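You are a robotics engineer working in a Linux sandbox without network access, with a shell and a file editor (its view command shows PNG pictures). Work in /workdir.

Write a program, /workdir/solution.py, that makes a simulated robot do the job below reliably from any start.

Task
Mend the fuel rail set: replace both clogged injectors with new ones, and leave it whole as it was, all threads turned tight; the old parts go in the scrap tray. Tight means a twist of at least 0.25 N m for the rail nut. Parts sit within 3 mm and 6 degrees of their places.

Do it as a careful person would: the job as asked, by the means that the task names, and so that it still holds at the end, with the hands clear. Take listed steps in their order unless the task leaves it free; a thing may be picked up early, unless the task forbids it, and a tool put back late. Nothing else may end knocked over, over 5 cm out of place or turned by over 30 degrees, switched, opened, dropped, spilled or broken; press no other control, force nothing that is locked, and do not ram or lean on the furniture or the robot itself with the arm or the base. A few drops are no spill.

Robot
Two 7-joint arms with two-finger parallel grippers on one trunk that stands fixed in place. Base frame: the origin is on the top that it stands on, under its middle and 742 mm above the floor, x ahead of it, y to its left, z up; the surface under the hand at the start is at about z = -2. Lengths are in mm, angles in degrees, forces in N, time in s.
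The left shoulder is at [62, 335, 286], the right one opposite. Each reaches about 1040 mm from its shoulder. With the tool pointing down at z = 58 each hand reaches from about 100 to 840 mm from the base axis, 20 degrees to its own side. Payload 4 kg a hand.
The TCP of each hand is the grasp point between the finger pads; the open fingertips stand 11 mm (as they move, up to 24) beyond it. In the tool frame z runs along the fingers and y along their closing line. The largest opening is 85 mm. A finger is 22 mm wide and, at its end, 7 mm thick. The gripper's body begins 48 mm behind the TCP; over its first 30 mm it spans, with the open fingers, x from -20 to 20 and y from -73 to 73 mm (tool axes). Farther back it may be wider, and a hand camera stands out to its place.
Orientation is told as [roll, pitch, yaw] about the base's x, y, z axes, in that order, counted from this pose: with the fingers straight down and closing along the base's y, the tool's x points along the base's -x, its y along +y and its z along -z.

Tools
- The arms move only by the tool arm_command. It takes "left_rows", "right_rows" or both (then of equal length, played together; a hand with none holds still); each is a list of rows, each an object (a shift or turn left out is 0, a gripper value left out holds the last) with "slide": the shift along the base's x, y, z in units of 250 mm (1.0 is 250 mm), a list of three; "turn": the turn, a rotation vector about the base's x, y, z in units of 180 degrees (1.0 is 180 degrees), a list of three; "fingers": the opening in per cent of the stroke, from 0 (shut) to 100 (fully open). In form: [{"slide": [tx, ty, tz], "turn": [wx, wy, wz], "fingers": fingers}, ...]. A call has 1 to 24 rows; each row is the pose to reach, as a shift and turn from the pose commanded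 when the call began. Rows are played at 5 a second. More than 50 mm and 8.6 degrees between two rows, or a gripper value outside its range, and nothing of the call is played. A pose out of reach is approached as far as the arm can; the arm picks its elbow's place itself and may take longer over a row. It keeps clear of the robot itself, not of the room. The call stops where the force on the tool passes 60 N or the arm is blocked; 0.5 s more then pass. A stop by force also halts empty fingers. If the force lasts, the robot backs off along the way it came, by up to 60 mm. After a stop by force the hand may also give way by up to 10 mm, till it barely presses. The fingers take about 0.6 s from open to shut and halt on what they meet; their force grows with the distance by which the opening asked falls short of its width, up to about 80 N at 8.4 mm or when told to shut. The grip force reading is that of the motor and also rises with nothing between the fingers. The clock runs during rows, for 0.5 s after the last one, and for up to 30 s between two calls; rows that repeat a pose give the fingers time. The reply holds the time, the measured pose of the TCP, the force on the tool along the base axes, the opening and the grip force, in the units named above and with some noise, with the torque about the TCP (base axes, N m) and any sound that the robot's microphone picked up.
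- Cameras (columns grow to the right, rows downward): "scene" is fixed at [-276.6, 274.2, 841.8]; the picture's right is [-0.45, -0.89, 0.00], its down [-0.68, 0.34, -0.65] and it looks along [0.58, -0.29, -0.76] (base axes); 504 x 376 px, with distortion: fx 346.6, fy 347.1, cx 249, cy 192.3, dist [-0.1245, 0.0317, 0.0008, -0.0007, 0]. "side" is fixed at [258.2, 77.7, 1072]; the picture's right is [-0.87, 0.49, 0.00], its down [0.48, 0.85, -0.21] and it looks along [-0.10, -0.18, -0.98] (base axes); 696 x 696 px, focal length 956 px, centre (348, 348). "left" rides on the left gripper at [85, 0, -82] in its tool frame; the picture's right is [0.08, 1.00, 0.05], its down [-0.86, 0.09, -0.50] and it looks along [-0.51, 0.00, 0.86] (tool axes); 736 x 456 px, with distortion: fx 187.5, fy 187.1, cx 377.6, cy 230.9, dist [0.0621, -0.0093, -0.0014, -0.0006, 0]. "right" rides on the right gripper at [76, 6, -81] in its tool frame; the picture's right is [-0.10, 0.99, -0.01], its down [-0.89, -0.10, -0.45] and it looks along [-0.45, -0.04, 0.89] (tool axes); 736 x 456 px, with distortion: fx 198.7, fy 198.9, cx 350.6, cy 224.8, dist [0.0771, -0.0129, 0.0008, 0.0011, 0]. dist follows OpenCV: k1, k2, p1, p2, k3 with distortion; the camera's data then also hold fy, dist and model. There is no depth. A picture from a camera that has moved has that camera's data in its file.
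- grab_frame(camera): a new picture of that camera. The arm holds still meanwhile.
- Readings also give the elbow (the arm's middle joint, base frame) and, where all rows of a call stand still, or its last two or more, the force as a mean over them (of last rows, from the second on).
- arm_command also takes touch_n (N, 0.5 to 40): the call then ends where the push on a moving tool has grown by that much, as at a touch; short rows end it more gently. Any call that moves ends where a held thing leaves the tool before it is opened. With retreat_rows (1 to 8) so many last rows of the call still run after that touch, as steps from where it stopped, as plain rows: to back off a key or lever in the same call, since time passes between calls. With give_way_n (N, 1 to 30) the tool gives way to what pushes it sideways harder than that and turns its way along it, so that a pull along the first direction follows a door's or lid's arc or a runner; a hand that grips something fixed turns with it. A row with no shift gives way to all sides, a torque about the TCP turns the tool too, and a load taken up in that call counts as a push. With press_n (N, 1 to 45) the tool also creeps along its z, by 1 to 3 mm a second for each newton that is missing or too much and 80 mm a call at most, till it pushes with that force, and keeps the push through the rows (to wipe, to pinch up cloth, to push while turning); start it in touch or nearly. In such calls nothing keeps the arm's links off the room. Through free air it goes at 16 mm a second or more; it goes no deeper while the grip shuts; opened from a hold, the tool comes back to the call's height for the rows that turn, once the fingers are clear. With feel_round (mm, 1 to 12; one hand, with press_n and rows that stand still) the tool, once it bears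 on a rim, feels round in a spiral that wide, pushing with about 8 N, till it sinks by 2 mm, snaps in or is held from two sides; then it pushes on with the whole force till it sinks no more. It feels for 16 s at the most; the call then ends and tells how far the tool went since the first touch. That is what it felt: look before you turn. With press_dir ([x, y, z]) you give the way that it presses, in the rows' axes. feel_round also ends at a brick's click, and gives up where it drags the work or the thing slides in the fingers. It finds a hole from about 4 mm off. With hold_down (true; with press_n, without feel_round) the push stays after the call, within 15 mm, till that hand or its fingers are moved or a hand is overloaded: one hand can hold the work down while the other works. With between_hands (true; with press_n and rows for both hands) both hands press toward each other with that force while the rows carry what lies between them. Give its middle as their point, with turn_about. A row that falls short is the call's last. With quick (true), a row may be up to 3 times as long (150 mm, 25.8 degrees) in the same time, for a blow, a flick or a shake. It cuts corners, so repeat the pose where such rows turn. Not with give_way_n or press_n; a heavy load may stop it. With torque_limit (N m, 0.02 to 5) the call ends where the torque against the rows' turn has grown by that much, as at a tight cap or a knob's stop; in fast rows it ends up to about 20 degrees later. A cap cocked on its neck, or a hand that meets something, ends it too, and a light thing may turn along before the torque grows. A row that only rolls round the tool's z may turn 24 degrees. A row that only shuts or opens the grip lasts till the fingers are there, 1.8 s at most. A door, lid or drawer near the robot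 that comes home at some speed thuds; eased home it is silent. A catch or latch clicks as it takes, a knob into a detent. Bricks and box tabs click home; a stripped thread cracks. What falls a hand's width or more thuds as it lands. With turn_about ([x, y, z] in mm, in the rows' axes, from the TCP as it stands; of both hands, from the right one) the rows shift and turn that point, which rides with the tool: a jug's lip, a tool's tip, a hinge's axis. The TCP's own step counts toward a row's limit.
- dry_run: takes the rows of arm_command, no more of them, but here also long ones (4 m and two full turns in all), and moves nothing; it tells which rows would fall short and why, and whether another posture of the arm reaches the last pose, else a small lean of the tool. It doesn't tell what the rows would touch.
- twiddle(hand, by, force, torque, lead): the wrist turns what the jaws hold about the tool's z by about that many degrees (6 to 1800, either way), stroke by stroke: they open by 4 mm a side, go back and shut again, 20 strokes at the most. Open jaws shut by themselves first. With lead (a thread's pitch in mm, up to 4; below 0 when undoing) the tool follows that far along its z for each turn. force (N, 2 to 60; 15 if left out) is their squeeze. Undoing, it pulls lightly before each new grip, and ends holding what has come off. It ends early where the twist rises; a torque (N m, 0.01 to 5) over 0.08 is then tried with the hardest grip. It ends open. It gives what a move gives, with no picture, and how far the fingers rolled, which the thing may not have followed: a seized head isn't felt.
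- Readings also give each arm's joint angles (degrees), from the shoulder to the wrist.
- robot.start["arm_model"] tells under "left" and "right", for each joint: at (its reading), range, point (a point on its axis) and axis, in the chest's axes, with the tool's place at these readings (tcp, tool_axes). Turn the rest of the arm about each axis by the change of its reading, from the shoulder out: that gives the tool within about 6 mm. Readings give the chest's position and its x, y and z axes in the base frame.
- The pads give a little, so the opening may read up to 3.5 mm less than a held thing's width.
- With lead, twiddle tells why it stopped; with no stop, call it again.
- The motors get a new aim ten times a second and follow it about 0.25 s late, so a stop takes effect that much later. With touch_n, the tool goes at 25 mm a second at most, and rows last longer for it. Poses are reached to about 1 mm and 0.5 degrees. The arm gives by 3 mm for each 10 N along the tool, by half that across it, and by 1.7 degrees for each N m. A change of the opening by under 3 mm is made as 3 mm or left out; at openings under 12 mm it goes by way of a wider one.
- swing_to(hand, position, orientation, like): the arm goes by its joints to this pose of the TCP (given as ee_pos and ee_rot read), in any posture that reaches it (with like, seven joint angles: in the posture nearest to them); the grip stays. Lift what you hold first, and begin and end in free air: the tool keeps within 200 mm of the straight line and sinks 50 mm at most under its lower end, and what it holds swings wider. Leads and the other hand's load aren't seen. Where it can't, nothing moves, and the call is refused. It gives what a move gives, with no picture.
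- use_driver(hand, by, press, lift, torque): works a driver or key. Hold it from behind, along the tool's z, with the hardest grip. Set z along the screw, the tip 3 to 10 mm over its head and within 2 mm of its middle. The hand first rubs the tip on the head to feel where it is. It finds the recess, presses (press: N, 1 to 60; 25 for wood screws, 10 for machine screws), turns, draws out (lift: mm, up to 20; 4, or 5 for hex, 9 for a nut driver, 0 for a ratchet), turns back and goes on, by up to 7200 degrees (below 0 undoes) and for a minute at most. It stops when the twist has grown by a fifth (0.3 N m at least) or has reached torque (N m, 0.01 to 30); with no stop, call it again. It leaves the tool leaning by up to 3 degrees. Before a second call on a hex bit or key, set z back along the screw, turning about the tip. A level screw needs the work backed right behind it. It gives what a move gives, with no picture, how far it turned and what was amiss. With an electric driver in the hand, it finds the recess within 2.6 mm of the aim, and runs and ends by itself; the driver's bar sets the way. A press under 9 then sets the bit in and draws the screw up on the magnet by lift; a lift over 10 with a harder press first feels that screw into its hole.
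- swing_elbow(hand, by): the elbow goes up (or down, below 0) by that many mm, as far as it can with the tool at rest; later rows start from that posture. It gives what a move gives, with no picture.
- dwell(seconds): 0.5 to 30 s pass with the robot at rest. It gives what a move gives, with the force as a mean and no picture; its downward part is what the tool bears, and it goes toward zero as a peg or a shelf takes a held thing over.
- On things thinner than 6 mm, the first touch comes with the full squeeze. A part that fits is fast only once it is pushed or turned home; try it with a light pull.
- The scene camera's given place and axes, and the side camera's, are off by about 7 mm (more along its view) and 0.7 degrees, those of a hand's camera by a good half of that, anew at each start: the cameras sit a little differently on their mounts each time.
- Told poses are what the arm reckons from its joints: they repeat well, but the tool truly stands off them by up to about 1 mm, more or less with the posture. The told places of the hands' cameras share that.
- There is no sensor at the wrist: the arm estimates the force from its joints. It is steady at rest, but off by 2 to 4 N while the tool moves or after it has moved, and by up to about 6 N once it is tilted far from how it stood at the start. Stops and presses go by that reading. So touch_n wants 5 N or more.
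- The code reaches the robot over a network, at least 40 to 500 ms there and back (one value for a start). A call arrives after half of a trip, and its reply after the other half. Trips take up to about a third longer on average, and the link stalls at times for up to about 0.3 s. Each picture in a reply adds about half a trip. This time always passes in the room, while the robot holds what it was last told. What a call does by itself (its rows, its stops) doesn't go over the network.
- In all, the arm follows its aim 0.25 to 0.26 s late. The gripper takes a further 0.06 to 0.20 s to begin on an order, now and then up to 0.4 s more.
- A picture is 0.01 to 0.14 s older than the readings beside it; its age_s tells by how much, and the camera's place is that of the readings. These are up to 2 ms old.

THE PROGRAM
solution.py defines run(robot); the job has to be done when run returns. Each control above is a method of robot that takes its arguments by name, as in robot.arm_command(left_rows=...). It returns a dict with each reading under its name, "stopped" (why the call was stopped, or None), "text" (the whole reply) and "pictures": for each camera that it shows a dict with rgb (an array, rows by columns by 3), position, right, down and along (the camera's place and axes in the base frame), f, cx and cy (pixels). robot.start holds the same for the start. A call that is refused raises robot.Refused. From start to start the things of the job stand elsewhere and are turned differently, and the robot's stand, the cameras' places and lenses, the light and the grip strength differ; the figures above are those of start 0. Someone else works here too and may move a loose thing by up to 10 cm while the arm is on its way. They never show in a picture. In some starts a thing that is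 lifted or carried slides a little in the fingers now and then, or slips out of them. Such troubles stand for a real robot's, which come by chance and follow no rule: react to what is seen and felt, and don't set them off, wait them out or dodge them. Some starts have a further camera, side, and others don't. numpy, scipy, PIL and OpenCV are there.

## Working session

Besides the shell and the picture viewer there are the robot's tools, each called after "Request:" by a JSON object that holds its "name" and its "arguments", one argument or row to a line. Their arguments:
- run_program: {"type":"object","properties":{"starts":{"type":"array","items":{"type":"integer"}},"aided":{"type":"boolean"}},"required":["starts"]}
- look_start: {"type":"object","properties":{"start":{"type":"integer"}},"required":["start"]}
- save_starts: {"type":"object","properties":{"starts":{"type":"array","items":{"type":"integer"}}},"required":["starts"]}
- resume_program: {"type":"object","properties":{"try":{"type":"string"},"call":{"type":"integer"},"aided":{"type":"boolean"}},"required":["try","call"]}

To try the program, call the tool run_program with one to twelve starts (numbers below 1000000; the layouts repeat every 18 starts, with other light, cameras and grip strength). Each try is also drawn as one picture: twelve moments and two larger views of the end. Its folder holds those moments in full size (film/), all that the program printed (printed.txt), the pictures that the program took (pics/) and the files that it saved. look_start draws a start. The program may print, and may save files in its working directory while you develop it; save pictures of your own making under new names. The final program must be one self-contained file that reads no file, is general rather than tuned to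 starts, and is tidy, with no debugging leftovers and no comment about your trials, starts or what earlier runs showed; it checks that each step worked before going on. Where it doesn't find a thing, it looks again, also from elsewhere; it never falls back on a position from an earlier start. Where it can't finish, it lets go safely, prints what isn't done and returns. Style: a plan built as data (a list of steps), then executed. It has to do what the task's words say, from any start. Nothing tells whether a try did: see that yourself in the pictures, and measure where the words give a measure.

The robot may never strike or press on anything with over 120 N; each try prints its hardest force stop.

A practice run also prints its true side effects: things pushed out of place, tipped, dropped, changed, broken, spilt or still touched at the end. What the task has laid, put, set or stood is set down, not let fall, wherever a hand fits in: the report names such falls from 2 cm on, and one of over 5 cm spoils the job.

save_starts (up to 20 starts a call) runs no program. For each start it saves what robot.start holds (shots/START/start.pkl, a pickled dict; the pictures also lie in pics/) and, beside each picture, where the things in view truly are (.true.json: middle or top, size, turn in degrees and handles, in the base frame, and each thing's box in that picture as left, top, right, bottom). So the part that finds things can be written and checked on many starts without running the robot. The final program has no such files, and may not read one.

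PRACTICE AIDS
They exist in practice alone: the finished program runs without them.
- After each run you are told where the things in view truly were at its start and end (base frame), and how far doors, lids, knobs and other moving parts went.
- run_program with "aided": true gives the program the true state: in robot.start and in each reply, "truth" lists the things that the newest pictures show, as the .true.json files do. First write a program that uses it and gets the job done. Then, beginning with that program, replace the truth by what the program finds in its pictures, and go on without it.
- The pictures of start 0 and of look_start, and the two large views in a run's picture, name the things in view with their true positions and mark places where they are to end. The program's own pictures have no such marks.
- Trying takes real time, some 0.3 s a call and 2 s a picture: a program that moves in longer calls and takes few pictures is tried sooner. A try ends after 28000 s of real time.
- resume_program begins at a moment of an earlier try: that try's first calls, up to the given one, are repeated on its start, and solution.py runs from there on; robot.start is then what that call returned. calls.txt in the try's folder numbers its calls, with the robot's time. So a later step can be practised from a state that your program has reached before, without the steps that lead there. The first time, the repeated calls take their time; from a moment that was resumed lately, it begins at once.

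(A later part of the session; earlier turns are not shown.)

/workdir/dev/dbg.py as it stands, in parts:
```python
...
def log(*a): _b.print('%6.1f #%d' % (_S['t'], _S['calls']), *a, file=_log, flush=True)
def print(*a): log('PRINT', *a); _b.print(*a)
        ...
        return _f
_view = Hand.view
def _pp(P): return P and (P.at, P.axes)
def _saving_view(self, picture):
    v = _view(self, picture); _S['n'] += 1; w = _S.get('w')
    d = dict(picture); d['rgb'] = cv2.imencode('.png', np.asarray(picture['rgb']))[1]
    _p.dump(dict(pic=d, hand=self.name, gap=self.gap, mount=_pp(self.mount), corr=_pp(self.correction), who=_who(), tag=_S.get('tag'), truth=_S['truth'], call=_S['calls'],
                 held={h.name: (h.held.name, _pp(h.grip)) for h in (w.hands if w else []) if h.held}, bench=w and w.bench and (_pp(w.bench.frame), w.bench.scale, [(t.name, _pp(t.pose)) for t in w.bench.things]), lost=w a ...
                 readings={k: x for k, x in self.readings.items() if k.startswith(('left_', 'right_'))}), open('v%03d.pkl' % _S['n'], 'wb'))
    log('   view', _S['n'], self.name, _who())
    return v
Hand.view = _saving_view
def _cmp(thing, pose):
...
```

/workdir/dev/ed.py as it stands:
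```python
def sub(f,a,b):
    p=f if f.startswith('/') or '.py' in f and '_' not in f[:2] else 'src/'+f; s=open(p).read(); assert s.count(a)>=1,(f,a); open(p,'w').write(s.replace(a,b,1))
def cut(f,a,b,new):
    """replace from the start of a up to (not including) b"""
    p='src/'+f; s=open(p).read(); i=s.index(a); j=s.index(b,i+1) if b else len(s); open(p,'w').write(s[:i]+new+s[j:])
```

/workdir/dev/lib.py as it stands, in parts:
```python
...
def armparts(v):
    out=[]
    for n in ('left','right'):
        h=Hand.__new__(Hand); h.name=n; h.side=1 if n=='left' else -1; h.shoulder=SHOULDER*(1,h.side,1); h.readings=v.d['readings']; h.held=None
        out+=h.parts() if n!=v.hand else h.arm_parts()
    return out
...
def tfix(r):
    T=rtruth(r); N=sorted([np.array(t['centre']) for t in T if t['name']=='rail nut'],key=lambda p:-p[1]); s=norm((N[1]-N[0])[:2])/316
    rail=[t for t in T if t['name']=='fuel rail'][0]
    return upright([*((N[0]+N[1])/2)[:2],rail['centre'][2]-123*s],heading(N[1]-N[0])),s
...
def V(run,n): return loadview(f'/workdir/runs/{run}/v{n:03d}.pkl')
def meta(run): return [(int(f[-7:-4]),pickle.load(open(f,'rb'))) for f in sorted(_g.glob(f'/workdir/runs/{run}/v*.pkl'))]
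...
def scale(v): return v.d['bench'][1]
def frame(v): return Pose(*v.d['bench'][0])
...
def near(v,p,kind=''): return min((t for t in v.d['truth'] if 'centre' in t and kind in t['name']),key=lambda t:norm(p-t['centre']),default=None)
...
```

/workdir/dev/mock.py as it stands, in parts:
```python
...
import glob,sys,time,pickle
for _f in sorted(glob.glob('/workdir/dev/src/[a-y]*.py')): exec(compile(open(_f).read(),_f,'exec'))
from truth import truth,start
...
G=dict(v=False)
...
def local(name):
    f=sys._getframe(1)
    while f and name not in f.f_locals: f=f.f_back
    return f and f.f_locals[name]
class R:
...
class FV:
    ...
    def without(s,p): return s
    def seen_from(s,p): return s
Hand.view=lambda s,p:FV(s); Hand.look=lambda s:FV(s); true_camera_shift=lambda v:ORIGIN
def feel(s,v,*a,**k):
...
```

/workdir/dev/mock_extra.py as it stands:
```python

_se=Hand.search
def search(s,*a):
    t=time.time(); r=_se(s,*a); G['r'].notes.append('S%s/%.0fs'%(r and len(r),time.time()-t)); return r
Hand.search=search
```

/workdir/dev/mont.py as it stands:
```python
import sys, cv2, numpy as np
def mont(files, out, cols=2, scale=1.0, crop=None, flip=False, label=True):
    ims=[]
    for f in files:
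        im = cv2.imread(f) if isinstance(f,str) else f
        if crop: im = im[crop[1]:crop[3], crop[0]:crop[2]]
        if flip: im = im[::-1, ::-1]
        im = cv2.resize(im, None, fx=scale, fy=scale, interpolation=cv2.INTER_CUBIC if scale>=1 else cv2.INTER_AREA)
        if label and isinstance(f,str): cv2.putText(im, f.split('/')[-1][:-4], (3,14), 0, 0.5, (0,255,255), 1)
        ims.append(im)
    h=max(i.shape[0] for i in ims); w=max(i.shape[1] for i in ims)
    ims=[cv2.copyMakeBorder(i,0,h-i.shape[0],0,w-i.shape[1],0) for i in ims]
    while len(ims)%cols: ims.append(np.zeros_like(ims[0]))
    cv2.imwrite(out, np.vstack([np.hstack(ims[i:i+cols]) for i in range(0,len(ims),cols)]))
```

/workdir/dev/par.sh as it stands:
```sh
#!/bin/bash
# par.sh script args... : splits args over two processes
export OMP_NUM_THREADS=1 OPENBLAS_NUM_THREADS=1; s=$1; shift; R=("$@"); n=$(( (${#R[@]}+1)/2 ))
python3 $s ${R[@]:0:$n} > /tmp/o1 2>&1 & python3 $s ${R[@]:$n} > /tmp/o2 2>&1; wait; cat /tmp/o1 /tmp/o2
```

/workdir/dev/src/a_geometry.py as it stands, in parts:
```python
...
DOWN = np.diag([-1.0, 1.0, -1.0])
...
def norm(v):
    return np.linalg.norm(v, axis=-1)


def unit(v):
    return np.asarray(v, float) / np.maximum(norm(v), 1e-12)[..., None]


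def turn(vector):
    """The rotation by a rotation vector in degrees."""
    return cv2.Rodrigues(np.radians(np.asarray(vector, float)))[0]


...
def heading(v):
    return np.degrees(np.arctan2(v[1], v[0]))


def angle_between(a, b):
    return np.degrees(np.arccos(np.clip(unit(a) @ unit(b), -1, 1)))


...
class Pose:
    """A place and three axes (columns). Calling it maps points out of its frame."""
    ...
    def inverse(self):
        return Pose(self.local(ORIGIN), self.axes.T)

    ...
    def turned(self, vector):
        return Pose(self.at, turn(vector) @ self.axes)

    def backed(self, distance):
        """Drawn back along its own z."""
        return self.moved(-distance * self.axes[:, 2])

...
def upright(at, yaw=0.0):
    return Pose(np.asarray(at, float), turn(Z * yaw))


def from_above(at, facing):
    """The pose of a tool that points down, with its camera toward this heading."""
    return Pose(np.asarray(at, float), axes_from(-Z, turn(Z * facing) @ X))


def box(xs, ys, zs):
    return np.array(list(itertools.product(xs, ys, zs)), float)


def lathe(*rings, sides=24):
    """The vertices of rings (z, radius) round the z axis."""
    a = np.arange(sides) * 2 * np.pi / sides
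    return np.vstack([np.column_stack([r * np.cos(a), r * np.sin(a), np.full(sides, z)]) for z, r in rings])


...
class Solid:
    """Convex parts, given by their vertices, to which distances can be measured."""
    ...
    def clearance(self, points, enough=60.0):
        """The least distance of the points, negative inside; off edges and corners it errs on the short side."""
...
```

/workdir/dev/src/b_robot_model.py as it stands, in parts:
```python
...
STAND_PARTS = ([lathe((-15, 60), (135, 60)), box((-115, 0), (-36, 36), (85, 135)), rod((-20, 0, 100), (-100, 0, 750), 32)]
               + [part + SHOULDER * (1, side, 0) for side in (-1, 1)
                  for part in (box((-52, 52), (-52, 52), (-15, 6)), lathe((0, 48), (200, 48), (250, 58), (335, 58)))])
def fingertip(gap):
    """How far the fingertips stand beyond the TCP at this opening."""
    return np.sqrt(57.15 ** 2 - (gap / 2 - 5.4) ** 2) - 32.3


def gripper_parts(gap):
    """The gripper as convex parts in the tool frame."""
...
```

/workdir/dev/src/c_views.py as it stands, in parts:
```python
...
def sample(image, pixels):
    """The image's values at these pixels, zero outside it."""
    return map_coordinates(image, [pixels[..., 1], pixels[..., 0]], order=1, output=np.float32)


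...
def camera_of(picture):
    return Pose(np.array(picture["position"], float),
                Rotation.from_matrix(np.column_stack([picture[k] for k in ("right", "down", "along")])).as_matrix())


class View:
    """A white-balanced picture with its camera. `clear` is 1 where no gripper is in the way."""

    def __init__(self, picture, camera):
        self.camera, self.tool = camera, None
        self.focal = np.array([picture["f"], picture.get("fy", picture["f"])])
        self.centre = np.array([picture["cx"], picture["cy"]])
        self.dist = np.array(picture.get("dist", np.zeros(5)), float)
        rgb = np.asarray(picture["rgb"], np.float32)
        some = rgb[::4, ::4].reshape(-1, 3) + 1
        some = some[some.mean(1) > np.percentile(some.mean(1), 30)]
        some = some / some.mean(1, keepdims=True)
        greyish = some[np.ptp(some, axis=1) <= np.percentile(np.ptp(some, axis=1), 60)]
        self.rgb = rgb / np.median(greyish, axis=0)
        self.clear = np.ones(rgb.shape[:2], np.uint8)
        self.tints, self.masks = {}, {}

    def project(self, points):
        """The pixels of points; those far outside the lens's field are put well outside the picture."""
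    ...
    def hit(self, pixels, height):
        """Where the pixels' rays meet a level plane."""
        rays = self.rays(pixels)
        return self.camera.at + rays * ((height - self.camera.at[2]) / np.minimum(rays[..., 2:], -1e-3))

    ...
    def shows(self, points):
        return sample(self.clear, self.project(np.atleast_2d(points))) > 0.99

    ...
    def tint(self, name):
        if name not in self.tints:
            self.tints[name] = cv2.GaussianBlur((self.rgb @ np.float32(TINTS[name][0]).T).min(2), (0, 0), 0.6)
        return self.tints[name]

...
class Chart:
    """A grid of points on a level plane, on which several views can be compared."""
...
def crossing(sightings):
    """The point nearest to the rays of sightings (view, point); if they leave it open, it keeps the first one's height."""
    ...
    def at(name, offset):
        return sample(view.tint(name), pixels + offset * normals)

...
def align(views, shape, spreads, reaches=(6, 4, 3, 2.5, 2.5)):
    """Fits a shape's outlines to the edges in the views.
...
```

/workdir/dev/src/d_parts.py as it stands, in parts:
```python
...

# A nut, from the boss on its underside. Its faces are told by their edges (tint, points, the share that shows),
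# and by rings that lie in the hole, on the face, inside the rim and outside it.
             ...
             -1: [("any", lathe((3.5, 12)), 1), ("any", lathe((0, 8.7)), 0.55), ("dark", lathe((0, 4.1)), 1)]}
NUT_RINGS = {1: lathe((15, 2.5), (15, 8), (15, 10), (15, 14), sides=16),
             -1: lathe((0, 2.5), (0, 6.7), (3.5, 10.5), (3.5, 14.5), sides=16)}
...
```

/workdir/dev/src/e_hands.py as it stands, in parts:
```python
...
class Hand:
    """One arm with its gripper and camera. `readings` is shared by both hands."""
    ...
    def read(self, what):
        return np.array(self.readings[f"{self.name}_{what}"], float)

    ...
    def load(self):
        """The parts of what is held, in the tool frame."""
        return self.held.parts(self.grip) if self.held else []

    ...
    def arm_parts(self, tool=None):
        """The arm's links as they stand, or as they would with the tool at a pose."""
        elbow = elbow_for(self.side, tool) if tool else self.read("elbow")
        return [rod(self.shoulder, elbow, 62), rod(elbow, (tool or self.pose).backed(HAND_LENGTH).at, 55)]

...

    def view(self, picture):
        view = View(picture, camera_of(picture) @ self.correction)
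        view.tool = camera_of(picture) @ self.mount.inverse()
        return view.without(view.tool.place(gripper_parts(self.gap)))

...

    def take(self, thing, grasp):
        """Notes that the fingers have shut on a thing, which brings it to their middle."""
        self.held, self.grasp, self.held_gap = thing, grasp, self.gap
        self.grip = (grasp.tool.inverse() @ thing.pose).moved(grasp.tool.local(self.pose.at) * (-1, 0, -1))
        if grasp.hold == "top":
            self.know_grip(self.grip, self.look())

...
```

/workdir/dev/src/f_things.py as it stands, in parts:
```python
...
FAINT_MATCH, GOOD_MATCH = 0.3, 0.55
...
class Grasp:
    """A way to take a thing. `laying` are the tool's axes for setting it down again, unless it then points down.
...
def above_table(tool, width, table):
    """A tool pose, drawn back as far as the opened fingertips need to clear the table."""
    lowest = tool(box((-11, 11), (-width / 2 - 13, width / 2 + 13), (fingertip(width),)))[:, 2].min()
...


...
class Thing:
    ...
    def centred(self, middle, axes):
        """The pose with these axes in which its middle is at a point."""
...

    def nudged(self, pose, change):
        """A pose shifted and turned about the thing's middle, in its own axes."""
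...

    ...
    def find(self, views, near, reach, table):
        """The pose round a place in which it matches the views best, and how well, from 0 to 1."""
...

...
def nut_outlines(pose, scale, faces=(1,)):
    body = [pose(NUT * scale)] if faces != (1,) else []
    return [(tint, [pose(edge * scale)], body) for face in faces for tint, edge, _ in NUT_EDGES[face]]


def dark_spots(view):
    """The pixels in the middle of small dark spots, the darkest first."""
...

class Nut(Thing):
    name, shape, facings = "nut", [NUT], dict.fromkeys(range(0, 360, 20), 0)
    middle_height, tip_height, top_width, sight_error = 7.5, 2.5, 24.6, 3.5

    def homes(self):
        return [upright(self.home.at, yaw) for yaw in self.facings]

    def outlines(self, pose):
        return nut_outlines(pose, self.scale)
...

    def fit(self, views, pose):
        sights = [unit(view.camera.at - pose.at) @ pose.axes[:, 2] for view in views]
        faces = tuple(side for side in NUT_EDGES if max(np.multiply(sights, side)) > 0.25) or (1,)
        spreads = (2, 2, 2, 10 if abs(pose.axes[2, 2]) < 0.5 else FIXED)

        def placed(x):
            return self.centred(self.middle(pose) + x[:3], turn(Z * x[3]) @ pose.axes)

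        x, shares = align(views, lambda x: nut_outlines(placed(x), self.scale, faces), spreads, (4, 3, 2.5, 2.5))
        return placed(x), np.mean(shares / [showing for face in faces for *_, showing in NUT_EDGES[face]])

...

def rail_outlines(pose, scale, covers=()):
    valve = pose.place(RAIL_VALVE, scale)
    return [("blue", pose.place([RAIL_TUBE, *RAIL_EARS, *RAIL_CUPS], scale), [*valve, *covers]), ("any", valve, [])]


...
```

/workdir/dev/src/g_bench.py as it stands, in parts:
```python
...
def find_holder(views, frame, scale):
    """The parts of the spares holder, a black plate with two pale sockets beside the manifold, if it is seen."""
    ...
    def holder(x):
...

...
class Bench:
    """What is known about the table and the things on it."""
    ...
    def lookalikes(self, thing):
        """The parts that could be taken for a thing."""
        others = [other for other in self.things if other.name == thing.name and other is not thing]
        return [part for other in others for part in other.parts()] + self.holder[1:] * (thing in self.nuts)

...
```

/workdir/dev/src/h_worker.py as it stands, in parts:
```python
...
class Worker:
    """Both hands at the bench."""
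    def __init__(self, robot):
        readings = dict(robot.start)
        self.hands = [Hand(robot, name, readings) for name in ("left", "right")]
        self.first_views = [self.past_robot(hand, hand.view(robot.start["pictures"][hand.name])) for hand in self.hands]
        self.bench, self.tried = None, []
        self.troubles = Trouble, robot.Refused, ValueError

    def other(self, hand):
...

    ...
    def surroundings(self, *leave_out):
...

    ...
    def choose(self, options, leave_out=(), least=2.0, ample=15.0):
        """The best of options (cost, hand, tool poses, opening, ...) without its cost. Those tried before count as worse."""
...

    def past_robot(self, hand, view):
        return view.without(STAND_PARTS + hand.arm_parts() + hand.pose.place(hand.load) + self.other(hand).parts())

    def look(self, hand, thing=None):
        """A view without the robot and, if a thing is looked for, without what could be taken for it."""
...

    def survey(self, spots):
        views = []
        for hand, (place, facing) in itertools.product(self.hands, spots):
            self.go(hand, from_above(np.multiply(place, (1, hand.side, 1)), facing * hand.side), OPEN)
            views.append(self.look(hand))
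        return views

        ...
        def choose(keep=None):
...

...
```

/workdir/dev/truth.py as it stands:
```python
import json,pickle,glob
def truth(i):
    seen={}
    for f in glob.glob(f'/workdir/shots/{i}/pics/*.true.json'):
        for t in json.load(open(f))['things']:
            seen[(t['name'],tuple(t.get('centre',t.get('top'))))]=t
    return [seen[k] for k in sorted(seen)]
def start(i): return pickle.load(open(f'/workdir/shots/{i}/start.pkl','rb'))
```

```bash
cd /workdir/dev && cp -r src src_024 && cat > /tmp/p.py <<'E'
import sys; sys.path.insert(0,'/workdir/dev')
from ed import *
cut('d_parts.py','# A nut, from','NUT_RINGS =','''# A nut, from the boss on its underside. Its faces are told by their rims and holes,
# and by rings that lie in the hole, on the face, inside the rim and outside it.
NUT = lathe((0, 8.7), (3.5, 12.5), (15, 12.5))
NUT_EDGES = {1: [("any", lathe((15, 11.8))), ("dark", lathe((15, 4.1)))],
             -1: [("any", lathe((3.5, 12))), ("dark", lathe((0, 4.1)))]}
''')
sub('f_things.py','for tint, edge, _ in NUT_EDGES','for tint, edge in NUT_EDGES')
sub('f_things.py','class Nut(Thing):','''def loneliness(views, places):
    """For each place, how many times rougher all views are there than on the smoother sides round it."""
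    ratios, rings = [], lathe(*((0, radius) for radius in (4, 8, 11, 22, 26, 30)), sides=12).reshape(2, 3, 12, 3)
    for view in views:
        rough = cv2.morphologyEx(np.log(view.tint("light") + 10), cv2.MORPH_GRADIENT, np.ones((3, 3)))
        inner, outer = (view.project(places[:, None, None] + ring) for ring in rings)
        around = np.maximum(sample(rough, outer), 1 - sample(view.clear, outer)).max(1)
        ratios.append(sample(rough * view.clear, inner).mean((1, 2)) / (np.percentile(around, 40, axis=1) + 0.01))
    return np.min(ratios, axis=0)


class Nut(Thing):''')
cut('f_things.py','''    def fit(self, views, pose):
        sights =''','def rail_outlines','''    def lying_flat(self, views, middle):
        """Its pose round this middle. With its boss up, the rim lies lower than the hole, and the face is uneven."""
        top = middle + self.middle_height * self.scale * Z
        top = top + align(views, lambda x: [("dark", [top + x + lathe((0, 4.1)) * self.scale], [])], (2, 2, 2), (4, 3, 2))[0]
        step = 1.75 + align(views, lambda x: [("any", [top + lathe((-1.75 - x[0], 11.9)) * self.scale], [])], (4,), [2.5] * 3)[0][0]
        fan = np.array([[turn(Z * way) @ X * radius for way in range(-50, 51, 10)] for radius in np.linspace(6.5, 10, 8)])
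        lights = [sample(view.tint("light"), view.project(upright(top, heading(view.camera.at - top))(fan * self.scale)))
                  for view in views]
        unevenness = np.ptp(np.log(np.add(lights, 10)), axis=1).mean(1).min()
        return self.centred(top - self.middle_height * self.scale * Z, DOWN if step + 15 * unevenness > 3.2 else np.eye(3))

    def fit(self, views, pose):
        on_edge = abs(pose.axes[2, 2]) < 0.5
        if not on_edge and not self.mounted:
            pose = self.lying_flat(views, self.middle(pose))
        sights = [unit(view.camera.at - pose.at) @ pose.axes[:, 2] for view in views]
        faces = tuple(side for side in NUT_EDGES if max(np.multiply(sights, side)) > 0.25) or (1,)

        def placed(x):
            return self.centred(self.middle(pose) + x[:3], turn(Z * x[3] * on_edge) @ pose.axes)

        x, shares = align(views, lambda x: nut_outlines(placed(x), self.scale, faces), (2, 2, 2, 10), (4, 3, 2.5, 2.5))
        middle = self.middle(placed(x))[None]
        proofs = loneliness(views, middle) - 0.8 if on_edge else [2 * self.likeness([view], middle, pose.axes) for view in views]
        return placed(x), shares.mean() * np.clip(proofs, 0, 1).mean()

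    def fits(self, views, near, reach, table):
        """Fits close by and wherever a hole may be seen, flat or on its edge. A lone rough spot is worth a closer look."""
        def behind_spots(heights):
            places = np.vstack([view.hit(spots, table + height) for view, spots in zip(views, holes) if len(spots)
                                for height in heights] + [near])
            return places[norm((places - near)[:, :2]) <= reach]

        holes, half = [dark_spots(view)[:150] for view in views], self.middle_height * self.scale
        flat, upended = behind_spots(np.arange(4, 170, 2.5)) - half * Z, behind_spots(range(4, 21, 2))
        close_by = near + box(np.arange(-9, 10), np.arange(-9, 10), np.arange(-10, 11, 2))
        trials = [(close_by, np.eye(3)), (flat, np.eye(3)), (flat, DOWN)]
        trials += [(upended + side * half * axes[:, 2], axes) for side in (-1, 1)
                   for axes in (turn(Z * yaw) @ turn(Y * 90) for yaw in range(0, 360, 15))]
        guesses = []
        for middles, axes in trials:
            likeness = self.likeness(views, middles, axes)
            for _ in range(2):
                middle = middles[likeness.argmax()]
                guesses.append((likeness.max(), self.centred(middle, axes)))
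                likeness[norm(middles - middle) < 20] = 0
        lonely = loneliness(views, np.array([self.middle(pose) for _, pose in guesses])) > 1.1
        guesses = [guess for guess, alone in zip(guesses, lonely) if guess[0] > 0.2 and (alone or abs(guess[1].axes[2, 2]) > 0.5)]
        fits = [self.fit(views, pose) for _, pose in sorted(guesses, key=lambda guess: -guess[0])[:8]]
        spots = Chart.around((*near[:2], table + 10), reach + 1, 5).points.reshape(-1, 3)
        ratios = loneliness(views, spots)
        return fits + [(self.centred(spots[ratios.argmax()], turn(Y * 90)), min(ratios.max() / 4, GOOD_MATCH))]

    def grasps(self, table):
        """One that is not upright is rolled toward upright as it is set down; from a cramped place it is only taken out."""
        axis, width = self.pose.axes[:, 2], self.top_width * self.scale
        face = round(axis[2] * 0.75)
        grasps, roll = (super().grasps(table), 0) if face > 0 else ([], 72 if face else 48)
        ways = range(0, 360, 15) if face else [heading(axis)]
        for way, (facing, most_lean), lean in itertools.product(ways, ((0, 40), (180, 32)), (-25, -12, 0, 12, 24, 32, 40)):
            ahead, across = turn(Z * way).T[:2]
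            tool = from_above(self.middle() - ahead * lean / 6, way + facing).turned(across * lean)
            tool = above_table(tool.backed(fingertip(width) - 6), width, table)
            rolled = roll * (roll <= lean + most_lean)
            grasps.append(Grasp(tool, width, "awkward", (rolled - lean) / 30 if rolled else 8, tool.turned(across * -rolled).axes))
        return grasps


''')
sub('h_worker.py','view.without(STAND_PARTS + hand.arm_parts()','view.without(hand.arm_parts()')
cut('h_worker.py','    def past_robot','    def survey','''    def look(self, hand, thing=None, picture=None):
        """A view without the robot and, if a thing is looked for, without what could be taken for it."""
        parts = hand.arm_parts() + hand.pose.place(hand.load) + self.other(hand).parts()
        return hand.look(picture).without(parts + (self.bench.lookalikes(thing) if thing else STAND_PARTS))

''')
sub('h_worker.py','self.past_robot(hand, hand.view(robot.start["pictures"][hand.name]))','self.look(hand, picture=robot.start["pictures"][hand.name])')
cut('e_hands.py','    def view(self, picture):','    def take(','''    def look(self, picture=None):
        """The view of a picture from its camera, or else of a new one."""
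        picture = picture or self.robot.grab_frame(camera=self.name)["pictures"][self.name]
        view = View(picture, camera_of(picture) @ self.correction)
        return view.without((camera_of(picture) @ self.mount.inverse()).place(gripper_parts(self.gap)))

''')
sub('c_views.py','self.camera, self.tool = camera, None','self.camera = camera')
sub('g_bench.py','+ self.holder[1:] * (thing in self.nuts)','+ (self.holder[1:] if thing in self.nuts else STAND_PARTS)')
E
python3 /tmp/p.py; grep -n "view.tool\|past_robot\|\.view(" src/*.py
python3 - <<'E'
s=open('/workdir/dev/dbg.py').read()
s=s.replace("_view = Hand.view","_view = Hand.look").replace("def _saving_view(self, picture):\n    v = _view(self, picture)","def _saving_view(self, picture=None):\n    picture = picture or self.robot.grab_frame(camera=self.name)['pictures'][self.name]\n    v = _view(self, picture)").replace("Hand.view = _saving_view","def look(self, picture=None): return _saving_view(self, picture)\nHand.look = look")
open('/workdir/dev/dbg.py','w').write(s)
s=open('/workdir/dev/mock.py').read()
s=s.replace("Hand.view=lambda s,p:FV(s); Hand.look=lambda s:FV(s)","Hand.look=lambda s,p=None:FV(s)")
open('/workdir/dev/mock.py','w').write(s)
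E
cat > t21.py <<'E'
from lib import *
import sys
for r in sys.argv[1:]:
    M=meta(r); skip=False; out=[]
    v=V(r,M[-1][0]); holder=find_holder([V(r,n) for n in range(1,9)],frame(v),scale(v))
    for (n,d),(m,e) in zip(M,M[1:]):
        if skip: skip=False; continue
        if 'nut' in (d['tag'] or '') and d['who'].endswith('look_at') and e['who'].endswith('look_at') and e['truth']:
            skip=True; vs=[V(r,n),V(r,m)]; s=scale(vs[0]); table=frame(vs[0]).at[2]
            k=1+('second' in d['tag']); nut=Nut(Pose(*d['bench'][2][k][1]),s,False); other=Nut(Pose(*d['bench'][2][3-k][1]),s)
            vs=[v.without(armparts(v)+other.parts()+holder[1:]) for v in vs]
            class T: pass
            sg=[]
            for v in vs: t=T(); t.camera=v.tool; sg.append((t,v.tool.backed(-100).at))
            place=crossing(sg); far=norm(place-vs[0].tool.at)>200
            if angle_between(vs[0].tool.axes[:,2],vs[1].tool.axes[:,2])<5:
                t=vs[0].tool; place=t.at+t.axes[:,2]*(table+10-t.at[2])/t.axes[2,2]; far=norm(place-t.at)>200
            P,match=nut.find(vs,place,260 if far else 125,table); c=nut.middle(P)
            t=max([t for t in e['truth'] if t['name']=='rail nut'],key=lambda t:norm(other.middle()-t['centre'])); tc=np.array(t['centre'],float)
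            inview=norm((tc-place)[:2])<(260 if far else 125) and all(v.shows(tc).all() for v in vs); tilt=angle_between(P.axes[:,2],Z)
            ok=norm(c-tc)<8
            tag='ok' if ok and (far and match>.3 or match>.55 and abs(tilt-t['tilt'])<20) else 'WEAK' if ok else 'MISS' if inview else 'FALSE' if match>.55 else 'lure' if match>.3 else 'none'
            print(tag,r[-2:],n,'far' if far else '   ','m%.2f'%match,c.round(),'err',(c-tc).round(1),'t%d/%d'%(tilt,t['tilt']),'ax%d/%d'%(heading(P.axes[:,2]),t['yaw']),'lone %.1f %.1f'%tuple(loneliness(vs,np.array([c,tc]))))
E
time ./par.sh t21.py 024_start54 024_start58 024_start61 023_start46 021_start53 021_start39 021_start47 024_start59 024_start63 023_start44  024_start62 024_start56 024_start57 024_start60  > /tmp/o; cut -d' ' -f1 /tmp/o | sort | uniq -c; grep -E "^(WEAK|MISS|FALSE|Trace|  )|^ok.*/90" /tmp/o | sed 's/  */ /g'; grep ^lure /tmp/o | sed 's/  */ /g; s/err.*lone//' | head -30
```

```text
      4 FALSE
     11 MISS
      1 WEAK
     51 lure
     68 ok
MISS 54 80 far m0.55 [256. 242. 8.] err [-183.8 -245.5 -2. ] t90/90 ax0/-58 lone 9.1 5.3
MISS 54 82 far m0.55 [580. 519. 8.] err [139.8 30.8 -2. ] t90/90 ax0/-58 lone 9.8 5.4
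ok 54 84 far m0.84 [440. 488. 7.] err [ 0.4 -0.3 -2.7] t90/90 ax29/-58 lone 4.5 3.9
MISS 54 92 far m0.55 [189. 593. 8.] err [-251. 104.6 -2. ] t90/90 ax0/-58 lone 4.7 1.6
MISS 54 98 far m0.55 [499. 348. 8.] err [ 59.1 -139.6 -2. ] t90/90 ax0/-58 lone 19.6 6.6
FALSE 54 112 far m0.57 [46. 13. 2.] err [-393.6 -474.5 -7.8] t90/90 ax11/-58 lone 4.3 0.0
FALSE 54 124 far m0.60 [ 267. -310. 10.] err [-172.6 -798.4 -0.2] t90/90 ax51/-58 lone 2.0 0.0
ok 54 130 far m0.55 [441. 483. 8.] err [ 0.5 -5.2 -2. ] t90/90 ax0/-58 lone 6.8 5.9
ok 54 132 far m0.55 [444. 490. 8.] err [ 3.9 1.7 -2. ] t90/90 ax0/-58 lone 10.0 10.1
ok 54 134 far m0.93 [440. 487. 8.] err [-0.2 -1.3 -2.1] t90/90 ax32/-58 lone 9.7 8.7
MISS 54 136 far m0.55 [600. 439. 8.] err [159.5 -49.3 -2. ] t90/90 ax0/-58 lone 8.3 5.4
FALSE 54 144 m0.70 [ 66. 275. 18.] err [-374. -213.2 7.8] t90/90 ax83/-58 lone 5.0 0.0
FALSE 54 146 m0.57 [171. 108. 1.] err [-269.1 -379.5 -8.8] t90/90 ax-148/-58 lone 5.2 0.0
MISS 54 184 far m0.55 [571. 595. 8.] err [130.5 106.7 -2. ] t90/90 ax0/-58 lone 10.1 5.1
MISS 58 19 m0.75 [299. -61. -2.] err [ 0.5 -0.5 -8.5] t180/180 ax0/-162 lone 3.3 4.5
ok 46 68 m0.85 [ 420. -500. 6.] err [-0.6 -0.5 -0.6] t0/0 ax0/90 lone 5.4 4.4
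MISS 39 54 m0.55 [465. 444. 5.] err [ 96.2 -80. 1.9] t90/0 ax0/-156 lone 7.9 0.7
MISS 63 15 m0.63 [146. 311. -5.] err [-54.5 121.6 -5.3] t90/180 ax120/97 lone 1.7 3.9
ok 63 18 m0.81 [ 520. -329. 6.] err [-0.9 -0.1 2.4] t90/90 ax90/0 lone 4.5 4.3
ok 63 21 m0.80 [ 496. -326. 6.] err [-0.4 -0. 2.2] t90/90 ax86/-4 lone 3.4 4.6
WEAK 63 23 m0.55 [ 498. -326. 0.] err [ 1.9 -0.5 -3.6] t90/90 ax0/-4 lone 6.8 6.0
ok 63 26 m0.91 [ 495. -350. 4.] err [-0.8 0.6 -0.4] t90/90 ax87/-4 lone 4.1 4.0
MISS 63 29 m0.81 [ 497. -370. -7.] err [ 2.1 5.9 -10.6] t90/90 ax78/-4 lone 3.6 4.5
MISS 44 67 far m0.55 [125. 373. 4.] err [-66.4 347.2 3.2] t90/180 ax0/150 lone 11.2 2.0
lure 54 86 far m0.55 [541. 236. 8.]  10.5 0.0
lure 54 88 far m0.55 [234. 274. 8.]  12.4 0.0
lure 54 90 far m0.55 [ 58. 584. 8.]  10.5 0.0
lure 54 94 far m0.55 [463. 99. 8.]  11.3 0.0
lure 54 96 m0.55 [641. 241. 8.]  6.0 0.0
lure 54 100 far m0.55 [ 49. 279. 8.]  15.0 0.0
lure 54 102 far m0.55 [ 99. 371. 8.]  8.3 0.0
lure 54 104 m0.55 [ 82. 282. 8.]  7.2 0.0
lure 54 106 far m0.55 [ 373. -368. 8.]  6.1 0.0
lure 54 108 m0.55 [ 119. -275. 8.]  6.1 0.0
lure 54 110 m0.55 [ 224. -192. 8.]  7.2 0.0
lure 54 114 m0.55 [ 229. -198. 8.]  9.2 0.0
lure 54 116 m0.55 [ 247. -198. 8.]  8.1 0.0
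lure 54 118 far m0.55 [ 229. -201. 8.]  7.8 0.0
lure 54 120 m0.55 [ 254. -193. 8.]  8.0 0.0
lure 54 122 m0.55 [ 256. -194. 8.]  7.1 0.0
lure 54 126 m0.55 [ 240. -199. 8.]  9.9 0.0
lure 54 128 m0.55 [ 238. -198. 8.]  9.7 0.0
lure 54 138 m0.55 [239. 267. 8.]  9.3 10.2
lure 54 140 far m0.55 [497. 186. 8.]  8.4 0.0
lure 54 142 far m0.55 [140. 265. 8.]  10.2 0.0
lure 54 148 far m0.55 [483. 189. 8.]  11.9 9.3
lure 54 150 m0.55 [514. -2. 8.]  8.9 0.0
lure 54 152 m0.55 [529. -34. 8.]  8.4 0.0
lure 54 154 far m0.55 [ 53. 279. 8.]  11.4 0.0
lure 54 156 far m0.55 [ 54. 279. 8.]  13.8 0.0
lure 54 158 far m0.55 [ 444. -109. 8.]  9.2 0.1
lure 54 160 far m0.55 [ 229. -407. 8.]  7.8 0.0
lure 54 162 m0.55 [ 299. -175. 8.]  7.6 0.0
lure 54 164 m0.55 [ 114. -278. 8.]  6.9 0.0
real	1m17.645s
user	2m4.479s
sys	0m5.681s
```

```bash
cd /workdir/dev && cat >> lib.py <<'E'
def bench_of(r):
    import os
    f='/tmp/bench_%s.pkl'%r
    if not os.path.exists(f): pickle.dump(Bench([v.without(armparts(v)+STAND_PARTS) for v in (V(r,n) for n in range(1,9))]),open(f,'wb'))
    return pickle.load(open(f,'rb'))
def sync(b,d):
    b.frame=Pose(*d['bench'][0]); b.scale=d['bench'][1]
    for t,(_,p),l in zip(b.things,d['bench'][2],d.get('lost') or [0]*9): t.pose=Pose(*p); t.scale=b.scale; t.lost=l
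def pairs(r,kind='nut'):
    M=meta(r); skip=False
    for (n,d),(m,e) in zip(M,M[1:]):
        if skip: skip=False; continue
        if kind in (d['tag'] or '') and 'look_at' in d['who'].split('<') and 'look_at' in e['who'].split('<') and e['truth']:
            skip=True; vs=[V(r,n),V(r,m)]; table=frame(vs[0]).at[2]
            class T: pass
            sg=[]
            for v in vs: t=T(); t.camera=v.tool; sg.append((t,v.tool.backed(-100).at))
            place=crossing(sg); far=norm(place-vs[0].tool.at)>200
            if angle_between(vs[0].tool.axes[:,2],vs[1].tool.axes[:,2])<5:
                t=vs[0].tool; place=t.at+t.axes[:,2]*(table+10-t.at[2])/t.axes[2,2]; far=norm(place-t.at)>200
            yield n,[v.without(armparts(v)) for v in vs],place,far,e
E
cat > t22.py <<'E'
from lib import *
import sys
def lone(views, places, pi, po):
    ratios, rings = [], lathe(*((0, radius) for radius in (4, 8, 11, 22, 26, 30)), sides=12).reshape(2, 3, 12, 3)
    for view in views:
        rough = cv2.morphologyEx(np.log(view.tint("light") + 10), cv2.MORPH_GRADIENT, np.ones((3, 3)))
        inner, outer = (view.project(places[:, None, None] + ring) for ring in rings)
        around = np.maximum(sample(rough, outer), 1 - sample(view.clear, outer)).max(1)
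        ins=sample(rough * view.clear, inner).max(1)
        ratios.append([np.percentile(ins,a,axis=1) / (np.percentile(around, b, axis=1) + 0.01) for a,b in zip(pi,po)])
    return np.min(ratios, axis=0)
out=[]
for r in sys.argv[1:]:
    b=bench_of(r)
    for n,vs,place,far,e in pairs(r):
        sync(b,e); nut=b.nuts['second' in e['tag']]; other=b.nuts['second' not in e['tag']]
        t=max([t for t in e['truth'] if t['name']=='rail nut'],key=lambda t:norm(other.middle()-t['centre'])); tc=np.array(t['centre'],float)
        reach=260 if far else 125; sp=Chart.around((*place[:2],b.table+10),reach,5).points.reshape(-1,3); tr=norm((sp-tc)[:,:2])<25
        res=[]
        for parts in (b.lookalikes(nut),b.parts([nut])+STAND_PARTS):
            ws=[v.without(parts) for v in vs]; L=lone(ws,sp,(25,25,25,10),(40,60,80,60))
            res.append((L[:,tr].max(1,initial=0),L[:,~tr].max(1),sp[~tr][L[1,~tr].argmax()]))
        out.append((r,n,far,t['tilt'],tr.sum()>60 and all(v.shows(tc).all() for v in vs),res))
pickle.dump(out,open('/tmp/lo_%s.pkl'%r,'wb'))
E
time ./par.sh t22.py 024_start54 024_start58 024_start61 023_start46 021_start53 021_start39 021_start47 024_start59 024_start63 023_start44  024_start62 024_start56 024_start57 024_start60
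python3 - <<'E'
import pickle,glob,numpy as np
np.set_printoptions(precision=1,suppress=True,linewidth=200)
O=[o for f in glob.glob('/tmp/lo_*.pkl') for o in pickle.load(open(f,'rb'))]
for k in (0,1):
  for j in range(4):
    print(k,j,'edge',np.sort([o[5][k][0][j] for o in O if o[4] and o[3]==90]),'flat',np.percentile([o[5][k][0][j] for o in O if o[4] and o[3]!=90],(10,25,50)),'false',np.percentile([o[5][k][1][j] for o in O],(50,75,90,97,100)))
E
```

```text
0 0 edge [ 4.   5.1  5.2  6.1  6.4  6.7  6.8  7.4  7.8  7.9  8.7  8.8  8.9  9.3 11.9] flat [3.3 4.  5.7] false [ 8.6 11.6 14.2 16.8 27.2]
0 1 edge [2.  3.5 4.  4.3 4.8 4.9 5.2 5.4 5.8 5.9 6.  6.1 6.6 6.7 9.2] flat [1.7 3.1 4.5] false [ 4.3  7.  10.  12.1 17.8]
0 2 edge [0.2 0.7 2.5 3.1 3.5 3.6 3.7 3.8 3.9 4.2 4.5 4.6 4.9 5.9 6.1] flat [1.  2.3 3.4] false [2.  2.7 4.9 5.7 7.1]
0 3 edge [1.6 3.1 3.2 3.8 3.9 4.  4.2 4.3 4.6 5.1 5.4 5.8 5.8 5.9 7.6] flat [1.4 2.2 3.4] false [3.  4.5 6.7 8.4 9.8]
1 0 edge [ 4.   5.1  5.2  6.1  6.4  6.7  6.8  7.4  7.8  7.9  8.7  8.8  8.9  9.3 11.9] flat [1.  3.7 5.5] false [ 1.4  1.8  2.6  7.  14.3]
1 1 edge [2.  3.5 4.  4.3 4.8 4.9 5.2 5.4 5.6 5.8 5.9 6.  6.6 6.7 9.2] flat [0.5 3.  4.4] false [ 0.9  1.1  1.6  5.1 12.1]
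1 2 edge [0.2 0.7 1.5 2.5 3.1 3.5 3.6 3.7 3.9 4.2 4.5 4.6 4.9 5.9 6.1] flat [0.4 0.9 3.2] false [0.7 0.8 1.  1.3 2.7]
1 3 edge [1.6 3.1 3.2 3.8 3.9 3.9 4.  4.2 4.3 4.6 5.1 5.4 5.8 5.9 7.6] flat [0.4 2.  3.4] false [0.8 0.9 1.2 2.8 9.2]
real	1m20.705s
user	2m29.957s
sys	0m3.174s
```

```bash
cd /workdir/dev && cat > /tmp/p.py <<'E'
import sys; sys.path.insert(0,'/workdir/dev')
from ed import *
cut('f_things.py','def loneliness','class Nut','''def loneliness(views, places):
    """For each place, how many times rougher all views are there than on the empty table round it."""
    ratios, rings = [], lathe(*((0, radius) for radius in (4, 8, 11, 22, 26, 30)), sides=12).reshape(2, 3, 12, 3)
    for view in views:
        rough = cv2.morphologyEx(np.log(view.tint("light") + 10), cv2.MORPH_GRADIENT, np.ones((3, 3)))
        inner, outer = (sample(np.where(view.empty, rough, known), view.project(places[:, None, None] + ring)).max(1)
                        for known, ring in enumerate(rings))
        ratios.append(np.percentile(inner, 25, axis=1) / (np.percentile(outer, 65, axis=1) + 0.01))
    return np.min(ratios, axis=0)


''')
sub('f_things.py','min(ratios.max() / 4, GOOD_MATCH)','min(ratios.max() / 6, GOOD_MATCH)')
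sub('f_things.py','loneliness(views, middle) - 0.8 if','loneliness(views, middle) - 0.6 if')
sub('c_views.py','`clear` is 1 where no gripper is in the way."""','`clear` is 1 where it counts, `empty` where it shows no known thing."""')
sub('c_views.py','self.clear = np.ones','self.clear = self.empty = np.ones')
sub('h_worker.py','''        return hand.look(picture).without(parts + (self.bench.lookalikes(thing) if thing else STAND_PARTS))
''','''        view = hand.look(picture).without(parts + (self.bench.lookalikes(thing) if thing else STAND_PARTS))
        if thing:
            view.empty = view.without(self.surroundings(thing)).clear
        return view
''')
E
python3 /tmp/p.py
cat > t21.py <<'E'
from lib import *
import sys
for r in sys.argv[1:]:
    b=bench_of(r)
    for n,vs,place,far,e in pairs(r):
        sync(b,e); nut=b.nuts['second' in e['tag']]; other=b.nuts['second' not in e['tag']]; nut.mounted=False
        vs=[v.without(b.lookalikes(nut)) for v in vs]
        for v in vs: v.empty=v.without(b.parts([nut])+STAND_PARTS).clear
        P,match=nut.find(vs,place,260 if far else 125,b.table); c=nut.middle(P)
        t=max([t for t in e['truth'] if t['name']=='rail nut'],key=lambda t:norm(other.middle()-t['centre'])); tc=np.array(t['centre'],float)
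        inview=norm((tc-place)[:2])<(260 if far else 125) and all(v.shows(tc).all() for v in vs); tilt=angle_between(P.axes[:,2],Z)
        ok=norm(c-tc)<14
        tag='ok' if ok and (far and match>.3 or match>.55 and abs(tilt-t['tilt'])<20 and norm(c-tc)<4) else 'WEAK' if ok else 'MISS' if inview else 'FALSE' if match>.55 else 'lure' if match>.3 else 'none'
        print(tag,r[-2:],n,'far' if far else '   ','m%.2f'%match,c.round(),'err',(c-tc).round(1),'t%d/%d'%(tilt,t['tilt']),'ax%d/%d'%(heading(P.axes[:,2]),t['yaw']),'lone %.1f %.1f'%tuple(loneliness(vs,np.array([c,tc]))))
E
time ./par.sh t21.py 024_start54 024_start58 024_start61 023_start46 021_start53 021_start39 021_start47 024_start59 024_start63 023_start44  024_start62 024_start56 024_start57 024_start60  > /tmp/o; cut -d' ' -f1 /tmp/o | sort | uniq -c; grep -E "^(WEAK|MISS|FALSE|Trace|  )|^ok.*/90" /tmp/o | sed 's/  */ /g'; grep ^lure /tmp/o | sed 's/  */ /g; s/err.*lone//' | head -12
```

```text
      1 MISS
      5 WEAK
     11 lure
     43 none
     75 ok
ok 54 80 far m0.55 [441. 487. 8.] err [ 1.2 -0.5 -2. ] t90/90 ax0/-58 lone 5.7 5.3
ok 54 82 far m0.55 [440. 489. 8.] err [-0.2 0.8 -2. ] t90/90 ax0/-58 lone 6.3 6.5
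ok 54 84 far m0.84 [440. 488. 7.] err [ 0.4 -0.3 -2.7] t90/90 ax29/-58 lone 1.6 1.4
ok 54 92 far m0.55 [434. 498. 8.] err [-6. 9.6 -2. ] t90/90 ax0/-58 lone 4.2 0.0
ok 54 98 far m0.55 [439. 483. 8.] err [-0.9 -4.6 -2. ] t90/90 ax0/-58 lone 5.4 1.8
ok 54 130 far m0.55 [441. 488. 8.] err [ 0.5 -0.2 -2. ] t90/90 ax0/-58 lone 5.4 5.0
ok 54 132 far m0.55 [444. 490. 8.] err [ 3.9 1.7 -2. ] t90/90 ax0/-58 lone 8.4 4.1
ok 54 134 far m0.93 [440. 487. 8.] err [-0.2 -1.3 -2.1] t90/90 ax32/-58 lone 3.0 2.9
ok 54 136 far m0.55 [445. 484. 8.] err [ 4.5 -4.3 -2. ] t90/90 ax0/-58 lone 4.5 4.1
ok 54 184 far m0.55 [441. 485. 8.] err [ 0.5 -3.3 -2. ] t90/90 ax0/-58 lone 5.2 4.0
WEAK 58 19 m0.75 [299. -61. -2.] err [ 0.5 -0.5 -8.5] t180/180 ax0/-162 lone 0.6 1.3
WEAK 58 23 m0.76 [298. -60. -0.] err [ 0.2 -0.4 -6.1] t180/180 ax0/-162 lone 0.3 1.3
ok 46 68 m0.85 [ 420. -500. 6.] err [-0.6 -0.5 -0.6] t0/0 ax0/90 lone 2.0 1.8
MISS 39 54 m0.28 [422. 523. -3.] err [53. -1.4 -6. ] t0/0 ax0/-156 lone 0.4 0.6
ok 63 18 m0.81 [ 520. -329. 6.] err [-0.9 -0.1 2.4] t90/90 ax90/0 lone 3.5 3.7
ok 63 21 m0.80 [ 496. -326. 6.] err [-0.4 -0. 2.2] t90/90 ax86/-4 lone 3.5 3.9
WEAK 63 23 m0.55 [ 498. -326. 0.] err [ 1.9 -0.5 -3.6] t90/90 ax0/-4 lone 6.5 5.5
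ok 63 26 m0.91 [ 495. -350. 4.] err [-0.8 0.6 -0.4] t90/90 ax87/-4 lone 4.9 4.8
WEAK 63 29 m0.81 [ 497. -370. -7.] err [ 2.1 5.9 -10.6] t90/90 ax78/-4 lone 2.6 4.9
WEAK 44 67 far m0.25 [196. 28. 7.] err [4.8 1.5 5.7] t180/180 ax0/150 lone 0.0 0.0
lure 54 90 far m0.55 [ 78. 589. 8.]  10.5 0.0
lure 54 96 m0.55 [611. 441. 8.]  5.0 0.0
lure 54 100 far m0.31 [222. -76. 76.]  0.0 0.0
lure 54 106 far m0.44 [ 244. -150. 31.]  0.0 0.0
lure 54 108 m0.32 [ 243. -151. 32.]  0.0 0.0
lure 54 110 m0.30 [237. -26. 125.]  0.0 0.0
lure 54 112 far m0.51 [ 243. -150. 30.]  0.0 0.0
lure 54 148 far m0.34 [488. 159. 137.]  0.0 0.0
lure 54 166 far m0.36 [ 305. -280. 4.]  0.0 0.0
lure 54 172 far m0.33 [ 271. -275. 84.]  0.0 0.0
lure 54 176 m0.30 [ 243. -151. 30.]  0.0 0.0
real	1m15.176s
user	2m0.017s
sys	0m6.304s
```

```bash
cd /workdir/dev && cat > t23.py <<'E'
import sys; A=sys.argv[1:]; sys.argv=['x']
src=open('mock.py').read().split("if __name__")[0]; exec(src)
G.update(i=4,log=[],r=R(4),v=False); w=Worker(G['r']); w.bench=Bench([]); b=w.bench; nut=b.nuts[0]; nut.mounted=False
print(b.frame.local([298,-60,0])/b.scale,b.scale)
def feasible(gs,play,out):
    opts=[(g.cost,h,[g.tool.backed(d) for d in (0,20,40)],g.width+play,g) for h in w.hands for g in gs]
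    try: w.choose(opts,out,least=-1,ample=-.9); w.tried.clear(); return True
    except NoRoom: return False
for mode in A:
  print(mode)
  for y in (150,110,80,62,42,-42,-65):
    row=''
    for x in (0,72,140,155,175,195):
        c=b.frame(np.array([x,y,7.5])*b.scale)
        if Solid(b.parts([nut])).clearance(c[None])<10: row+=' #'; continue
        nut.pose=nut.centred(c,np.eye(3)); gs=nut.grasps(b.table); gs=gs[:18]+gs[18::3]
        if 'x' in mode: gs=[Grasp(g.tool.nudged((dx,0,-4,0,0,0)),g.width) for g in gs for dx in (-7,0,7)]
        row+=' .' if feasible(gs,7 if 'p' in mode else 12,[nut]+[b.rail]*('r' in mode)) else ' X'
    print('%4d'%y,row)
E
time ./par.sh t23.py n r x xp
```

```text
[147.3  62.    1.7] 0.9233038348082596
n
 150  . . . . . .
 110  # # # . . .
  80  X X # . . .
  62  X X X X . .
  42  X X # # # .
 -42  X X # # # #
 -65  . . . . . .
r
 150  . . . . . .
 110  # # # . . .
  80  X X # . . .
  62  X X X . . .
  42  X X # # # .
 -42  . . # # # #
 -65  . . . . . .
[147.3  62.    1.7] 0.9233038348082596
x
 150  . . . . . .
 110  # # # . . .
  80  X X # . . .
  62  X X X . . .
  42  X X # # # .
 -42  . . # # # #
 -65  . . . . . .
xp
 150  . . . . . .
 110  # # # . . .
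  80  X X # . . .
  62  X X X . . .
  42  X X # # # .
 -42  . . # # # #
 -65  . . . . . .
real	0m23.872s
user	0m36.176s
sys	0m0.139s
```

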